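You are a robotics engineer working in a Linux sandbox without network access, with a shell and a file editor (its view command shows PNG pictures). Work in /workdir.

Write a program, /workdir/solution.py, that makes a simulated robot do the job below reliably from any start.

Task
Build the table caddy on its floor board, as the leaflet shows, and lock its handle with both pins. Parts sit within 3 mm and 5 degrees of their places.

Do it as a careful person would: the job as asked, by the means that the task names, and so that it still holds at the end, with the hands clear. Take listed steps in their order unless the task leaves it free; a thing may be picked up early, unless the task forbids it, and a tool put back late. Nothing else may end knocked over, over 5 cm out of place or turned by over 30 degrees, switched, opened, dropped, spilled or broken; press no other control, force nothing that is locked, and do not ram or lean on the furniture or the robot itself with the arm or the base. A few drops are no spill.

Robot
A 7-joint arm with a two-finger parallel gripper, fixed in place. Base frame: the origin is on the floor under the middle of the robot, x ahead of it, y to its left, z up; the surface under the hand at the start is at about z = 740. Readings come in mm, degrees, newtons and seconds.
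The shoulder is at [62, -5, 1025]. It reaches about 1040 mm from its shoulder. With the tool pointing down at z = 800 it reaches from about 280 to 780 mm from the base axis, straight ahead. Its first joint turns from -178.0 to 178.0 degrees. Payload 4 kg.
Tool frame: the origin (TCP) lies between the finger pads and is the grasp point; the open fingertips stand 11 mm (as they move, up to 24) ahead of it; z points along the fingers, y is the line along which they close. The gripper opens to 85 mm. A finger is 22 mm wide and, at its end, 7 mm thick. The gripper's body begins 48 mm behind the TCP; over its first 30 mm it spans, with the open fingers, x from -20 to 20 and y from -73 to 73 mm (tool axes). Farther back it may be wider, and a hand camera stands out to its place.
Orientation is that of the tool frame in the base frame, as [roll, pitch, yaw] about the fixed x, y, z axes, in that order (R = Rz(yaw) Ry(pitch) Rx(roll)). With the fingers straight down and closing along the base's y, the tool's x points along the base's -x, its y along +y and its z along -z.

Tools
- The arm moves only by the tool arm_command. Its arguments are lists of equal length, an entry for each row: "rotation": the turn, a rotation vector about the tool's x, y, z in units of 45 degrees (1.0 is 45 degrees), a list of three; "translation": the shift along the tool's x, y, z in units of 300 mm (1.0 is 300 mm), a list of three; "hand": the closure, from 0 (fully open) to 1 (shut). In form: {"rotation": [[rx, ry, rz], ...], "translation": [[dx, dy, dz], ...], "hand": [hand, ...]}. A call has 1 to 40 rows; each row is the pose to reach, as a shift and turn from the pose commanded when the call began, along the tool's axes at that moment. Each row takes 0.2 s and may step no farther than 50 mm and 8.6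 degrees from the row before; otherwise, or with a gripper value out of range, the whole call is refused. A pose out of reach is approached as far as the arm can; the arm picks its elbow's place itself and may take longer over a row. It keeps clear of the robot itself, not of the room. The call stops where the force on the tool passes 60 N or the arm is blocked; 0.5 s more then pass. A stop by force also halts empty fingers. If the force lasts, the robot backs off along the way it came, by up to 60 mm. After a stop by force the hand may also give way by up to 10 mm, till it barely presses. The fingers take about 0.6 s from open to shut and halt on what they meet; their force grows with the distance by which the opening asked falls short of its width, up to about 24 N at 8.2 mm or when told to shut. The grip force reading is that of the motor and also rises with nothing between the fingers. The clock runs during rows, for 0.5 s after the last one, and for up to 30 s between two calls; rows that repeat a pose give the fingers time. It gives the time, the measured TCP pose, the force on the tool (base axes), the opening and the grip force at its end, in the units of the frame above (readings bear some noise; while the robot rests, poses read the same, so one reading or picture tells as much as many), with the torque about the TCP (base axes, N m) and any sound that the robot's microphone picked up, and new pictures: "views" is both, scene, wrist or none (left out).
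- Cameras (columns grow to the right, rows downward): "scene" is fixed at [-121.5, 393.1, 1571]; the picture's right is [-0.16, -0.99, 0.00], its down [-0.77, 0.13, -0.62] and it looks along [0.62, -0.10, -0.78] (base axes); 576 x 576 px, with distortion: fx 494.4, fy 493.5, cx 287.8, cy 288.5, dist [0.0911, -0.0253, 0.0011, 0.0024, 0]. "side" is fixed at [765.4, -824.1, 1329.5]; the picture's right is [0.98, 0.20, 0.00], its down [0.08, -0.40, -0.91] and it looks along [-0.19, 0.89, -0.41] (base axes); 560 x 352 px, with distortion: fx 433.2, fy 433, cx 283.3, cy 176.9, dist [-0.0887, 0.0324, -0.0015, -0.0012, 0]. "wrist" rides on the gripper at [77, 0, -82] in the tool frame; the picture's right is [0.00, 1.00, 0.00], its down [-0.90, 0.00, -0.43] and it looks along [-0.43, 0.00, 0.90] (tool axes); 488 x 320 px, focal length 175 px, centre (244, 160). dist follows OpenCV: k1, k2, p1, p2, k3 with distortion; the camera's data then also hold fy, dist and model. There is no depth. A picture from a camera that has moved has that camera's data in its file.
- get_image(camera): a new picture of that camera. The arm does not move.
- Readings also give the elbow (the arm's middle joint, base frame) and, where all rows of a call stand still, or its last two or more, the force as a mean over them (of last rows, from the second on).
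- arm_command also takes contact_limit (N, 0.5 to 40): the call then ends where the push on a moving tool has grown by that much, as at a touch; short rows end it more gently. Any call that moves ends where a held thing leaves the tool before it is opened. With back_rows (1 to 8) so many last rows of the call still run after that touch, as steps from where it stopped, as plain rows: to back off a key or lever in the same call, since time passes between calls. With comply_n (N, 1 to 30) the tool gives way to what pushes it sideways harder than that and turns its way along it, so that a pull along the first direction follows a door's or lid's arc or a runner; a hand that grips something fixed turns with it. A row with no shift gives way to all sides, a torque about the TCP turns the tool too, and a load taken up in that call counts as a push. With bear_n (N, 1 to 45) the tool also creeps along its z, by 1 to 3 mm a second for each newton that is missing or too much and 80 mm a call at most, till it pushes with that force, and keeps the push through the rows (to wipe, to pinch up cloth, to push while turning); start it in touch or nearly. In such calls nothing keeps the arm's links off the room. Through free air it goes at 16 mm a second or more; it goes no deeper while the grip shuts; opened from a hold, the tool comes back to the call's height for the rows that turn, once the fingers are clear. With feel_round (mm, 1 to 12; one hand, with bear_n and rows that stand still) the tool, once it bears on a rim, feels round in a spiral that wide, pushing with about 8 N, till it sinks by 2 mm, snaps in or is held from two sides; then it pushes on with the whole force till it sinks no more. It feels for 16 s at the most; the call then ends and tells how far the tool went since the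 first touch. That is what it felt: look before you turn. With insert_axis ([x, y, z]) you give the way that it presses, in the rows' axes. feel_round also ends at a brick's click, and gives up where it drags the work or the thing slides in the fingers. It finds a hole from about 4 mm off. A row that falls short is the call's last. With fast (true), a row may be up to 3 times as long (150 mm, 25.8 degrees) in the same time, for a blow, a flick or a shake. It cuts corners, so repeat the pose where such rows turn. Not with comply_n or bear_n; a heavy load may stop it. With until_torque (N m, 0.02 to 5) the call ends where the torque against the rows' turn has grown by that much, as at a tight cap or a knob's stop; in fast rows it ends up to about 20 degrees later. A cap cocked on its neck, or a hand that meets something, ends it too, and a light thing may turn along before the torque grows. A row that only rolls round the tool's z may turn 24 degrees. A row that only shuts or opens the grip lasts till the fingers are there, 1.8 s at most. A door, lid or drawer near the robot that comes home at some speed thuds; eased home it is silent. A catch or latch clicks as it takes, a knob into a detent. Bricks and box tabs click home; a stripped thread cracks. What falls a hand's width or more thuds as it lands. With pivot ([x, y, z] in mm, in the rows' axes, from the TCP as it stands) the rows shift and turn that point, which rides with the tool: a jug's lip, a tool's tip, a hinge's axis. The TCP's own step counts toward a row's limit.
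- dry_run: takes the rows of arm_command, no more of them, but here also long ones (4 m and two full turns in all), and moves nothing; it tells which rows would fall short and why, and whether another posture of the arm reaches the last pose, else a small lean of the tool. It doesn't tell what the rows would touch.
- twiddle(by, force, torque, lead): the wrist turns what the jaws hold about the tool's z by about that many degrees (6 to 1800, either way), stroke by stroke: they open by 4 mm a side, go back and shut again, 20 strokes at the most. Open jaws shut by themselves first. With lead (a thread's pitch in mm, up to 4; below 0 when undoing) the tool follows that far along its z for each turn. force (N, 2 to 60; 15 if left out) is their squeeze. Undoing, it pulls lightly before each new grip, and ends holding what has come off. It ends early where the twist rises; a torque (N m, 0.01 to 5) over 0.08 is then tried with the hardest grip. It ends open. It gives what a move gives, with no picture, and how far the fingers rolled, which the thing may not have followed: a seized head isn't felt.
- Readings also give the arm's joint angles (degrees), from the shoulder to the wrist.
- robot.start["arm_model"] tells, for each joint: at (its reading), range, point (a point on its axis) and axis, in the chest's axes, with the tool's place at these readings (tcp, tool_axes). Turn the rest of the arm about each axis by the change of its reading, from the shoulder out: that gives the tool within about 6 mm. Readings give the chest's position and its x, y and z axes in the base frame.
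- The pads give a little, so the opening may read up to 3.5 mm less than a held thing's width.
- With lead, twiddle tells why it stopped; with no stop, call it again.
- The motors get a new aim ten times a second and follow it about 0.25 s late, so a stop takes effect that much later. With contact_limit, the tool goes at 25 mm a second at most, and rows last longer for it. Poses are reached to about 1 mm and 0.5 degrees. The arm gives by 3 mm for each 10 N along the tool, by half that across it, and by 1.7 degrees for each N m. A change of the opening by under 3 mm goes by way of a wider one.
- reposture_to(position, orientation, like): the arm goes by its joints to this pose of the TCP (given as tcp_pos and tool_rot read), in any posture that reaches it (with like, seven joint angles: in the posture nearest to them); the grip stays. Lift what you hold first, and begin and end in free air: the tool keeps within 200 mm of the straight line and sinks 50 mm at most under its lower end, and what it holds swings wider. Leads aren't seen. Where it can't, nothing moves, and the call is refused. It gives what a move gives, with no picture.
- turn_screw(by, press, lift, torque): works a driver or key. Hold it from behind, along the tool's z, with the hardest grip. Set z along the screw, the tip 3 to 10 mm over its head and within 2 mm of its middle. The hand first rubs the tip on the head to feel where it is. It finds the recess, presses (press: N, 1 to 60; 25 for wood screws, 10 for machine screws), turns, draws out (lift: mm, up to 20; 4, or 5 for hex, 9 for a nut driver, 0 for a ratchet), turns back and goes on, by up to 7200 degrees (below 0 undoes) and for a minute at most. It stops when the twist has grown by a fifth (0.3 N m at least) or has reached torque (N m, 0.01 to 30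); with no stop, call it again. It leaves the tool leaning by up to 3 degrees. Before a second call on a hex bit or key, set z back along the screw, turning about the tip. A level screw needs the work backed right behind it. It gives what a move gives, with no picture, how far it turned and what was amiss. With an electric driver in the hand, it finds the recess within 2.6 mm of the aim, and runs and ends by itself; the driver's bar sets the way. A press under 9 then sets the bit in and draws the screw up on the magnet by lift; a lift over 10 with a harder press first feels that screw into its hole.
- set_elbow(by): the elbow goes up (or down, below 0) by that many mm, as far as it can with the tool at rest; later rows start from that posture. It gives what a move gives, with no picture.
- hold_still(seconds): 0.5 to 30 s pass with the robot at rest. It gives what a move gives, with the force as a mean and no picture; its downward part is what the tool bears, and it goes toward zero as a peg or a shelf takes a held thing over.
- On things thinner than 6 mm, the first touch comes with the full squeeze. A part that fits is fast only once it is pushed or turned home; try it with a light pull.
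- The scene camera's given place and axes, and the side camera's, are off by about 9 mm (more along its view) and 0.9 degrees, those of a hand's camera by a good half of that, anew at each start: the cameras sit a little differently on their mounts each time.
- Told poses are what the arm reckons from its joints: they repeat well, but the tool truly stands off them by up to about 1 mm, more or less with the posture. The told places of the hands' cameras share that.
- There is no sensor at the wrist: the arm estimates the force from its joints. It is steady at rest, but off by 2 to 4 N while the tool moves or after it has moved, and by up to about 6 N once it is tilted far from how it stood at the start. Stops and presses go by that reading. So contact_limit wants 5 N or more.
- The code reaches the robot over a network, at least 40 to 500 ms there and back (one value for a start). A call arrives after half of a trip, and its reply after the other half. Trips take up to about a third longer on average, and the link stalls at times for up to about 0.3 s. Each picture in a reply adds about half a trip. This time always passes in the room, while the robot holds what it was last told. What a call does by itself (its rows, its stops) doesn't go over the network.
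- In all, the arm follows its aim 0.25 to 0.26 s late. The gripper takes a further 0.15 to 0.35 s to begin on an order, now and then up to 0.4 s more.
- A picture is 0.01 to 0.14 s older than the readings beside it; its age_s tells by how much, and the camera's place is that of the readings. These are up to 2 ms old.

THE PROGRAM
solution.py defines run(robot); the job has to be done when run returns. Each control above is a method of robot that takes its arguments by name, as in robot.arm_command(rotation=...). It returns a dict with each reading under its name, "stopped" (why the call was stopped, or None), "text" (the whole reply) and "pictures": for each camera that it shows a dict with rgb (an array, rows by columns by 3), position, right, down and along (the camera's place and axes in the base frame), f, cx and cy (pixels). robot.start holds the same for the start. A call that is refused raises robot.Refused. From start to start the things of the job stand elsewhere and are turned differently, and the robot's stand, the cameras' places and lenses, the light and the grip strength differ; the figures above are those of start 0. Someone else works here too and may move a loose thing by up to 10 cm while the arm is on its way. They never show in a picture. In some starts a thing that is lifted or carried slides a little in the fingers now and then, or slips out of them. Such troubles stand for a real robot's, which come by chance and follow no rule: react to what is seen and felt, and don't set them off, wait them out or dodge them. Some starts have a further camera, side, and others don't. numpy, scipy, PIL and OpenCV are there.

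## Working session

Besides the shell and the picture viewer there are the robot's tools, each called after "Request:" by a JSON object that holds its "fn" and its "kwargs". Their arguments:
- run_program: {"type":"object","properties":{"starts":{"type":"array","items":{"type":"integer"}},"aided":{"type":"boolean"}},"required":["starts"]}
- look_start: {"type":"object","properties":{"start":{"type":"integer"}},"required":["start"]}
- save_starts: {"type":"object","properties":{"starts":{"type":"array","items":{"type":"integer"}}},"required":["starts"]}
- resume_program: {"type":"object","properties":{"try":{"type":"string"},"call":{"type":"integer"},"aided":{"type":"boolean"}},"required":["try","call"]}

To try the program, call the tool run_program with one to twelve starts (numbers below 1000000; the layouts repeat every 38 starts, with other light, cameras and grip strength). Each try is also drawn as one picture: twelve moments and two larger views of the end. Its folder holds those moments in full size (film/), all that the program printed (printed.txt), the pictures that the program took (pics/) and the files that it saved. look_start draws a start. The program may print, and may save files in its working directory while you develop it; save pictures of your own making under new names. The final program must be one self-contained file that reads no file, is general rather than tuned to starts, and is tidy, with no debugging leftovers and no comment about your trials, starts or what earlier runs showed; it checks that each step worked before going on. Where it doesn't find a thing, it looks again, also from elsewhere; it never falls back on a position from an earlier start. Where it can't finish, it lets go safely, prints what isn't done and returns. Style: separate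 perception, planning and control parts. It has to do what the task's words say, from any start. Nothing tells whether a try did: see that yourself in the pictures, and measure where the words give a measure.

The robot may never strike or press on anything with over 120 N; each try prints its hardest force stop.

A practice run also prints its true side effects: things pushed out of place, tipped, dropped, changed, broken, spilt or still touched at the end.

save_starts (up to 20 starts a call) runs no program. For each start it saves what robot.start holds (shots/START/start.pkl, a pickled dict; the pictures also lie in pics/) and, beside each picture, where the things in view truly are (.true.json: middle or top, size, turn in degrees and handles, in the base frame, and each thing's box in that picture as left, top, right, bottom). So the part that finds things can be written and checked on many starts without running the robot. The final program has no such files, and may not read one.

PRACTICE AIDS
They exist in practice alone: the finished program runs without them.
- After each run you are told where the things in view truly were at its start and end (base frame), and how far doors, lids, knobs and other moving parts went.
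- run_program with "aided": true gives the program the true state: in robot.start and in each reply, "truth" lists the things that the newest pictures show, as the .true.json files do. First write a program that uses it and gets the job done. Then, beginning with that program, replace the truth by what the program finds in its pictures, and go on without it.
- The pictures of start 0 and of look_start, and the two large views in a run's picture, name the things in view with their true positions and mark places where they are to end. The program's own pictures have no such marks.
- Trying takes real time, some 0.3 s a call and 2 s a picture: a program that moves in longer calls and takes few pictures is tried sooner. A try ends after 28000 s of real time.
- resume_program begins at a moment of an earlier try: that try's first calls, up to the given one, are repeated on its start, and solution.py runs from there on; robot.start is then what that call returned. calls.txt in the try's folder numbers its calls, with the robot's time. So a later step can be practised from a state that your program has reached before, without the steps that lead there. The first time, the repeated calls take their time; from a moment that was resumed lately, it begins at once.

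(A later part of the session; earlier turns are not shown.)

Request:
{"fn": "run_program", "kwargs": {"starts": [324,325,326,327,328,329,330,331,332,333], "aided": true}}

```text
start 324: the program ran to its end; ended at 942 s after 634 calls; force stops 0; side effects: none; picture: runs/028_start324/film.png
truly, at the start (base frame, mm): caddy floor middle [413.0, 440.0, 748.0], turned -139.0 degrees; end board middle [272.0, 689.0, 845.0], turned 47.0 degrees; side rail middle [686.0, 156.0, 767.0], turned 52.0 degrees; end board middle [319.0, 645.0, 845.0], turned 47.0 degrees; side rail middle [732.0, 120.0, 767.0], turned 52.0 degrees; short divider middle [205.0, 574.0, 767.0], turned -43.0 degrees; handle bar middle [627.0, 252.0, 757.0], turned -132.0 degrees; locking pin middle [294.0, 524.0, 779.0], turned -43.0 degrees; locking pin middle [349.0, 582.0, 779.0], turned -43.0 degrees; parts board middle [285.0, 615.0, 757.0], turned -43.0 degrees
truly, at the end (base frame, mm): caddy floor middle [413.0, 440.0, 748.0], turned -139.0 degrees; end board middle [342.0, 377.0, 834.0], turned -49.0 degrees; side rail middle [441.0, 408.0, 798.0], turned 41.0 degrees; end board middle [485.0, 503.0, 834.0], turned 131.0 degrees; side rail middle [386.0, 471.0, 798.0], turned 41.0 degrees; short divider middle [414.0, 440.0, 798.0], turned -49.0 degrees; handle bar middle [413.0, 440.0, 901.0], turned -139.0 degrees; locking pin middle [492.0, 509.0, 913.0], turned 41.0 degrees; locking pin middle [334.0, 369.0, 913.0], turned 41.0 degrees; caddy leaflet middle [671.0, 591.0, 873.0], turned -47.0 degrees; parts board middle [286.0, 617.0, 757.0], turned -43.0 degrees
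The caddy is built and its handle is locked with both pins.
troubles: 4 ['115:side rail 2 is not where it was', '219:divider is not where it was', '271:divider is not where it was', '442:floor board is not where it was'] t 941.9

start 325: the program ran to its end; ended at 1056 s after 652 calls; force stops 0; side effects: none; picture: runs/028_start325/film.png
truly, at the start (base frame, mm): caddy floor middle [414.0, 360.0, 748.0], turned 3.0 degrees; end board middle [170.0, 628.0, 845.0], turned 37.0 degrees; side rail middle [578.0, 139.0, 767.0], turned 45.0 degrees; end board middle [210.0, 576.0, 845.0], turned 37.0 degrees; side rail middle [619.0, 98.0, 767.0], turned 45.0 degrees; short divider middle [85.0, 525.0, 767.0], turned -53.0 degrees; handle bar middle [647.0, 21.0, 748.0], turned -130.0 degrees; locking pin middle [166.0, 461.0, 779.0], turned -53.0 degrees; locking pin middle [229.0, 509.0, 779.0], turned -53.0 degrees; parts board middle [567.0, 150.0, 750.0], turned -45.0 degrees
truly, at the end (base frame, mm): caddy floor middle [433.0, 361.0, 748.0], turned 4.0 degrees; end board middle [338.0, 355.0, 834.0], turned 94.0 degrees; side rail middle [435.0, 319.0, 798.0], turned -176.0 degrees; end board middle [527.0, 367.0, 834.0], turned 94.0 degrees; side rail middle [430.0, 403.0, 798.0], turned -176.0 degrees; short divider middle [432.0, 361.0, 798.0], turned 94.0 degrees; handle bar middle [433.0, 361.0, 901.0], turned -176.0 degrees; locking pin middle [539.0, 368.0, 913.0], turned 4.0 degrees; locking pin middle [328.0, 355.0, 913.0], turned -177.0 degrees; caddy leaflet middle [577.0, 549.0, 873.0], turned -45.0 degrees; parts board middle [567.0, 150.0, 750.0], turned -45.0 degrees; parts board middle [171.0, 553.0,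 757.0], turned -53.0 degrees
The caddy is built and its handle is locked with both pins.
troubles: 3 ['47:end board 2 is not where it was', '274:handle bar is not where it was', '401:handle bar jams in its hole'] t 1055.1

start 326: the program ran to its end; ended at 1407 s after 753 calls; force stops 0; side effects: none; picture: runs/028_start326/film.png
truly, at the start (base frame, mm): caddy floor middle [305.0, 420.0, 748.0], turned -52.0 degrees; end board middle [162.0, 755.0, 845.0], turned 25.0 degrees; side rail middle [579.0, 295.0, 767.0], turned 43.0 degrees; end board middle [189.0, 696.0, 845.0], turned 25.0 degrees; side rail middle [619.0, 252.0, 767.0], turned 43.0 degrees; short divider middle [57.0, 674.0, 767.0], turned -65.0 degrees; handle bar middle [630.0, 163.0, 748.0], turned -137.0 degrees; locking pin middle [121.0, 594.0, 779.0], turned -65.0 degrees; locking pin middle [194.0, 627.0, 779.0], turned -65.0 degrees; parts board middle [146.0, 682.0, 757.0], turned -65.0 degrees
truly, at the end (base frame, mm): caddy floor middle [302.0, 421.0, 748.0], turned -53.0 degrees; end board middle [245.0, 496.0, 834.0], turned -143.0 degrees; side rail middle [269.0, 395.0, 798.0], turned -53.0 degrees; end board middle [360.0, 346.0, 834.0], turned -143.0 degrees; side rail middle [336.0, 446.0, 798.0], turned 127.0 degrees; short divider middle [302.0, 421.0, 798.0], turned -143.0 degrees; handle bar middle [302.0, 422.0, 901.0], turned -53.0 degrees; locking pin middle [209.0, 528.0, 744.0], turned -101.0 degrees; locking pin middle [366.0, 338.0, 913.0], turned 128.0 degrees; parts board middle [145.0, 681.0, 757.0], turned -66.0 degrees
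Stopped: no way to bring the pin 1 to its place. Not fitted: both pins.
troubles: 12 ['118:side rail 2 is not where it was', '204:side rail 2 is not where it was', '529:pin 1 is not where it was', '592:ay to bring the pin 1 to its place'] t 1406.7

start 327: the program ran to its end; ended at 1118 s after 578 calls; force stops 0; side effects: none; picture: runs/028_start327/film.png
truly, at the start (base frame, mm): caddy floor middle [427.0, 359.0, 748.0], turned -163.0 degrees; end board middle [239.0, 611.0, 845.0], turned 53.0 degrees; side rail middle [703.0, 145.0, 767.0], turned 39.0 degrees; end board middle [291.0, 572.0, 845.0], turned 53.0 degrees; side rail middle [739.0, 100.0, 767.0], turned 39.0 degrees; short divider middle [185.0, 489.0, 767.0], turned -37.0 degrees; handle bar middle [566.0, 209.0, 755.0], turned -116.0 degrees; locking pin middle [280.0, 449.0, 779.0], turned -37.0 degrees; locking pin middle [328.0, 513.0, 779.0], turned -37.0 degrees; parts board middle [693.0, 157.0, 750.0], turned -51.0 degrees
truly, at the end (base frame, mm): caddy floor middle [427.0, 359.0, 748.0], turned -163.0 degrees; end board middle [518.0, 387.0, 834.0], turned 107.0 degrees; side rail middle [439.0, 319.0, 798.0], turned 17.0 degrees; end board middle [336.0, 332.0, 834.0], turned 107.0 degrees; side rail middle [415.0, 400.0, 798.0], turned -163.0 degrees; short divider middle [427.0, 359.0, 798.0], turned -73.0 degrees; handle bar middle [428.0, 359.0, 901.0], turned 17.0 degrees; locking pin middle [529.0, 390.0, 913.0], turned 17.0 degrees; locking pin middle [327.0, 328.0, 913.0], turned 17.0 degrees; parts board middle [260.0, 538.0, 757.0], turned -37.0 degrees; caddy leaflet middle [568.0, 659.0, 873.0], turned -36.0 degrees; parts board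 middle [693.0, 157.0, 750.0], turned -51.0 degrees
The caddy is built and its handle is locked with both pins.
troubles: 2 ['180:divider is not where it was', '400:pin 1 is not where it was'] t 1116.2

start 328: the program ran to its end; ended at 790 s after 454 calls; force stops 0; side effects: none; picture: runs/028_start328/film.png
truly, at the start (base frame, mm): caddy floor middle [427.0, 460.0, 748.0], turned 42.0 degrees; end board middle [195.0, 652.0, 845.0], turned 43.0 degrees; side rail middle [666.0, 195.0, 767.0], turned 32.0 degrees; end board middle [240.0, 605.0, 845.0], turned 43.0 degrees; side rail middle [697.0, 146.0, 767.0], turned 32.0 degrees; short divider middle [121.0, 541.0, 767.0], turned -47.0 degrees; handle bar middle [545.0, 278.0, 756.0], turned -112.0 degrees; locking pin middle [208.0, 485.0, 779.0], turned -47.0 degrees; locking pin middle [266.0, 540.0, 779.0], turned -47.0 degrees; parts board middle [659.0, 208.0, 750.0], turned -58.0 degrees
truly, at the end (base frame, mm): caddy floor middle [428.0, 461.0, 748.0], turned 42.0 degrees; end board middle [498.0, 524.0, 834.0], turned -48.0 degrees; side rail middle [456.0, 430.0, 798.0], turned 42.0 degrees; end board middle [358.0, 398.0, 834.0], turned 132.0 degrees; side rail middle [400.0, 492.0, 798.0], turned 42.0 degrees; short divider middle [428.0, 461.0, 798.0], turned 132.0 degrees; handle bar middle [428.0, 462.0, 901.0], turned -138.0 degrees; locking pin middle [350.0, 391.0, 913.0], turned -138.0 degrees; locking pin middle [507.0, 533.0, 913.0], turned 42.0 degrees; caddy leaflet middle [649.0, 616.0, 873.0], turned -44.0 degrees; parts board middle [204.0, 578.0, 757.0], turned -47.0 degrees
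The caddy is built and its handle is locked with both pins.
troubles: 1 ['176:divider is not where it was'] t 788.7

start 329: the program ran to its end; ended at 1014 s after 550 calls; force stops 0; side effects: none; picture: runs/028_start329/film.png
truly, at the start (base frame, mm): caddy floor middle [361.0, 413.0, 748.0], turned 44.0 degrees; end board middle [201.0, 616.0, 845.0], turned 35.0 degrees; side rail middle [635.0, 102.0, 767.0], turned 28.0 degrees; end board middle [238.0, 563.0, 845.0], turned 35.0 degrees; side rail middle [662.0, 51.0, 767.0], turned 28.0 degrees; short divider middle [111.0, 518.0, 767.0], turned -55.0 degrees; handle bar middle [433.0, 269.0, 748.0], turned 66.0 degrees; locking pin middle [189.0, 450.0, 779.0], turned -55.0 degrees; locking pin middle [254.0, 495.0, 779.0], turned -55.0 degrees; parts board middle [627.0, 115.0, 750.0], turned -62.0 degrees
truly, at the end (base frame, mm): caddy floor middle [361.0, 413.0, 748.0], turned 44.0 degrees; end board middle [293.0, 347.0, 834.0], turned -46.0 degrees; side rail middle [332.0, 443.0, 798.0], turned 44.0 degrees; end board middle [430.0, 479.0, 834.0], turned -46.0 degrees; side rail middle [391.0, 383.0, 798.0], turned 44.0 degrees; short divider middle [362.0, 413.0, 798.0], turned -46.0 degrees; handle bar middle [362.0, 413.0, 901.0], turned -136.0 degrees; locking pin middle [438.0, 487.0, 913.0], turned 44.0 degrees; locking pin middle [286.0, 340.0, 913.0], turned -135.0 degrees; parts board middle [199.0, 542.0, 757.0], turned -55.0 degrees; caddy leaflet middle [668.0, 520.0, 873.0], turned -48.0 degrees
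The caddy is built and its handle is locked with both pins.
troubles: 3 ['107:side rail 1 is not where it was', '165:side rail 1 is not where it was', '295:handle bar is not where it was'] t 1011.8

start 330: the program ran to its end; ended at 235 s after 99 calls; force stops 0; side effects: none; picture: runs/028_start330/film.png
truly, at the start (base frame, mm): caddy floor middle [432.0, 277.0, 748.0], turned 120.0 degrees; end board middle [242.0, 549.0, 845.0], turned 40.0 degrees; side rail middle [638.0, 53.0, 767.0], turned 45.0 degrees; end board middle [283.0, 499.0, 845.0], turned 40.0 degrees; side rail middle [679.0, 12.0, 767.0], turned 45.0 degrees; short divider middle [161.0, 443.0, 767.0], turned -50.0 degrees; handle bar middle [748.0, -3.0, 748.0], turned -140.0 degrees; locking pin middle [244.0, 382.0, 779.0], turned -50.0 degrees; locking pin middle [306.0, 433.0, 779.0], turned -50.0 degrees; parts board middle [628.0, 64.0, 750.0], turned -45.0 degrees; caddy leaflet middle [662.0, 435.0, 873.0], turned -48.0 degrees
truly, at the end (base frame, mm): caddy floor middle [432.0, 277.0, 748.0], turned 120.0 degrees; end board middle [242.0, 549.0, 845.0], turned 40.0 degrees; side rail middle [638.0, 53.0, 767.0], turned 45.0 degrees; end board middle [197.0, -124.0, 52.0], turned -53.0 degrees; side rail middle [679.0, 12.0, 767.0], turned 45.0 degrees; short divider middle [161.0, 443.0, 767.0], turned -50.0 degrees; handle bar middle [748.0, -3.0, 748.0], turned -140.0 degrees; locking pin middle [244.0, 382.0, 779.0], turned -50.0 degrees; locking pin middle [306.0, 433.0, 779.0], turned -50.0 degrees; parts board middle [246.0, 474.0, 757.0], turned -50.0 degrees
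Stopped: the end board 1 is nowhere to be seen. Not fitted: both end boards, both side rails, the divider, the handle bar, both pins.
troubles: 1 ['46:end board 1 is not where it was'] t 235.1

start 331: the program ran to its end; ended at 1035 s after 572 calls; force stops 0; side effects: none; picture: runs/028_start331/film.png
truly, at the start (base frame, mm): caddy floor middle [344.0, 467.0, 748.0], turned 57.0 degrees; end board middle [207.0, 707.0, 845.0], turned 47.0 degrees; side rail middle [616.0, 206.0, 767.0], turned 27.0 degrees; end board middle [254.0, 662.0, 845.0], turned 47.0 degrees; side rail middle [642.0, 154.0, 767.0], turned 27.0 degrees; short divider middle [140.0, 591.0, 767.0], turned -43.0 degrees; handle bar middle [511.0, 250.0, 757.0], turned -135.0 degrees; locking pin middle [230.0, 541.0, 779.0], turned -43.0 degrees; locking pin middle [285.0, 600.0, 779.0], turned -43.0 degrees; parts board middle [609.0, 219.0, 750.0], turned -63.0 degrees
truly, at the end (base frame, mm): caddy floor middle [350.0, 474.0, 748.0], turned 58.0 degrees; end board middle [300.0, 394.0, 834.0], turned -32.0 degrees; side rail middle [386.0, 452.0, 798.0], turned 58.0 degrees; end board middle [401.0, 554.0, 834.0], turned 148.0 degrees; side rail middle [315.0, 496.0, 798.0], turned 58.0 degrees; short divider middle [351.0, 474.0, 798.0], turned 148.0 degrees; handle bar middle [350.0, 474.0, 901.0], turned -122.0 degrees; locking pin middle [95.0, 672.0, 749.0], turned -43.0 degrees; locking pin middle [285.0, 600.0, 779.0], turned -43.0 degrees; caddy leaflet middle [656.0, 594.0, 873.0], turned -46.0 degrees; parts board middle [220.0, 633.0, 757.0], turned -43.0 degrees
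Stopped: the pin 1 is nowhere to be seen. Not fitted: both pins.
troubles: 12 ['127:side rail 1 is not where it was', '166:side rail 1 has slid too far in the ', '196:arm did not get through', '564:pin 1 is not where it was'] t 1028.4

start 332: the program ran to its end; ended at 998 s after 584 calls; force stops 0; side effects: none; picture: runs/028_start332/film.png
truly, at the start (base frame, mm): caddy floor middle [337.0, 343.0, 748.0], turned -38.0 degrees; end board middle [160.0, 679.0, 845.0], turned 65.0 degrees; side rail middle [637.0, 207.0, 767.0], turned 47.0 degrees; end board middle [219.0, 651.0, 845.0], turned 65.0 degrees; side rail middle [679.0, 168.0, 767.0], turned 47.0 degrees; short divider middle [132.0, 549.0, 767.0], turned -25.0 degrees; handle bar middle [585.0, 255.0, 757.0], turned 47.0 degrees; locking pin middle [233.0, 529.0, 779.0], turned -25.0 degrees; locking pin middle [267.0, 601.0, 779.0], turned -25.0 degrees; parts board middle [195.0, 613.0, 757.0], turned -25.0 degrees; caddy leaflet middle [613.0, 585.0, 873.0], turned -45.0 degrees
truly, at the end (base frame, mm): caddy floor middle [330.0, 348.0, 748.0], turned -38.0 degrees; end board middle [405.0, 290.0, 834.0], turned -128.0 degrees; side rail middle [356.0, 381.0, 798.0], turned 142.0 degrees; end board middle [256.0, 408.0, 834.0], turned 52.0 degrees; side rail middle [304.0, 315.0, 798.0], turned 142.0 degrees; short divider middle [331.0, 349.0, 798.0], turned -128.0 degrees; handle bar middle [330.0, 348.0, 901.0], turned 142.0 degrees; locking pin middle [413.0, 283.0, 913.0], turned -38.0 degrees; locking pin middle [247.0, 414.0, 913.0], turned -39.0 degrees; parts board middle [195.0, 613.0, 757.0], turned -25.0 degrees; caddy leaflet middle [613.0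, 585.0, 873.0], turned -45.0 degrees; parts board middle [626.0, 218.0, 750.0], turned -43.0 degrees
The caddy is built and its handle is locked with both pins.
troubles: 3 ['47:end board 2 is not where it was', '115:end board 1 is not where it was', '430:pin 2 is not where it was'] t 996.5

start 333: the program ran to its end; ended at 1310 s after 767 calls; force stops 0; side effects: none; picture: runs/028_start333/film.png
truly, at the start (base frame, mm): caddy floor middle [435.0, 451.0, 748.0], turned -133.0 degrees; end board middle [202.0, 691.0, 845.0], turned 69.0 degrees; side rail middle [688.0, 211.0, 767.0], turned 47.0 degrees; end board middle [263.0, 667.0, 845.0], turned 69.0 degrees; side rail middle [731.0, 171.0, 767.0], turned 47.0 degrees; short divider middle [183.0, 559.0, 767.0], turned -21.0 degrees; handle bar middle [637.0, 259.0, 757.0], turned 47.0 degrees; locking pin middle [285.0, 546.0, 779.0], turned -21.0 degrees; locking pin middle [314.0, 620.0, 779.0], turned -21.0 degrees
truly, at the end (base frame, mm): caddy floor middle [435.0, 451.0, 748.0], turned -133.0 degrees; end board middle [498.0, 521.0, 834.0], turned 138.0 degrees; side rail middle [404.0, 480.0, 798.0], turned 47.0 degrees; end board middle [371.0, 381.0, 834.0], turned 137.0 degrees; side rail middle [466.0, 423.0, 798.0], turned 47.0 degrees; short divider middle [435.0, 451.0, 798.0], turned 138.0 degrees; handle bar middle [434.0, 451.0, 901.0], turned 47.0 degrees; locking pin middle [506.0, 529.0, 913.0], turned 47.0 degrees; locking pin middle [363.0, 374.0, 913.0], turned -133.0 degrees; caddy leaflet middle [648.0, 620.0, 873.0], turned -45.0 degrees; parts board middle [242.0, 627.0, 757.0], turned -21.0 degrees; parts board middle [677.0, 221.0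, 750.0], turned -43.0 degrees
The caddy is built and its handle is locked with both pins.
troubles: 5 ['107:side rail 2 is not where it was', '250:handle bar is not where it was', '437:pin 1 is not where it was', '538:pin 2 is not where it was'] t 1308.6
```

```bash
cd /workdir; ls; ls src; wc -l src/*.py; ls runs 2>/dev/null | tail -5; cat lg.sh; cat build.py
```

```text
build.py
dev.py
drops.py
e1.py
e10.py
e11.py
e12.py
e13.py
e14.py
e15.py
e16.py
e17.py
e18.py
e19.py
e2.py
e20.py
e3.py
e4.py
e5.py
e6.py
e7.py
e8.py
e9.py
ed.py
lg.sh
mkclose.py
mkprobe.py
o1.txt
o2.txt
pics
rect.py
runs
sheet.py
shots
sim.py
simdrop.py
solution.py
src
src_v1
src_v2
src_v3
src_v4
src_v5
src_v6
src_v7
src_v8
start0
summ.py
t1.py
t10.py
t10b.py
t11.py
t12.py
t13.py
t14.py
t15.py
t16.py
t17.py
t18.py
t19.py
t2.py
t20.py
t21.py
t22.py
t23.py
t24.py
t25.py
t26.py
t27.py
t28.py
t29.py
t3.py
t30.py
t31.py
t32.py
t33.py
t34.py
t35.py
t36.py
t37.py
t38.py
t39.py
t4.py
t40.py
t41.py
t42.py
t43.py
t44.py
t45.py
t46.py
t47.py
t48.py
t49.py
t5.py
t50.py
t51.py
t52.py
t53.py
t54.py
t55.py
t56.py
t57.py
t58.py
t59.py
t6.py
t60.py
t61.py
t62.py
t63.py
t64.py
t65.py
t7.py
t8.py
t9.py
tl.py
v
x_collect.py
x_debug.py
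x_drop.py
x_fault.py
x_probe.py
x_survey.py
x_up.py
a_models.py
b_fit.py
c_find.py
d_scene.py
e_plan.py
f_control.py
g_job.py
   411 src/a_models.py
   269 src/b_fit.py
   247 src/c_find.py
   458 src/d_scene.py
   508 src/e_plan.py
   452 src/f_control.py
   256 src/g_job.py
  2601 total
028_start329
028_start330
028_start331
028_start332
028_start333
#!/bin/bash
# lg.sh run [from] [to]
awk -v a=${2:-0} -v b=${3:-99999} '{n=substr($0,2,index($0,"]")-2); split(n,x," "); if (substr($0,1,1)!="[" || (x[1]>=a && x[1]<=b)) print}' runs/$1/log.txt | grep -v "arm_command.*w [0-9.]* *$" | grep -v set_elbow | sed 's/  */ /g; s/\[ /[/g; s/stopped in row//; s/: the force on the tool.*/ touch/' | awk '!s[$0]++' | cut -c1-160
import glob,sys
s=''.join(open(f).read() for f in sorted(glob.glob('/workdir/src/[a-z]_*.py'))).rstrip()+'\n'
for extra in sys.argv[1:]: s+='\n\n'+open(extra).read()
open('/workdir/solution.py','w').write(s); compile(s,'solution.py','exec'); print(len(s.splitlines()),'lines')
```

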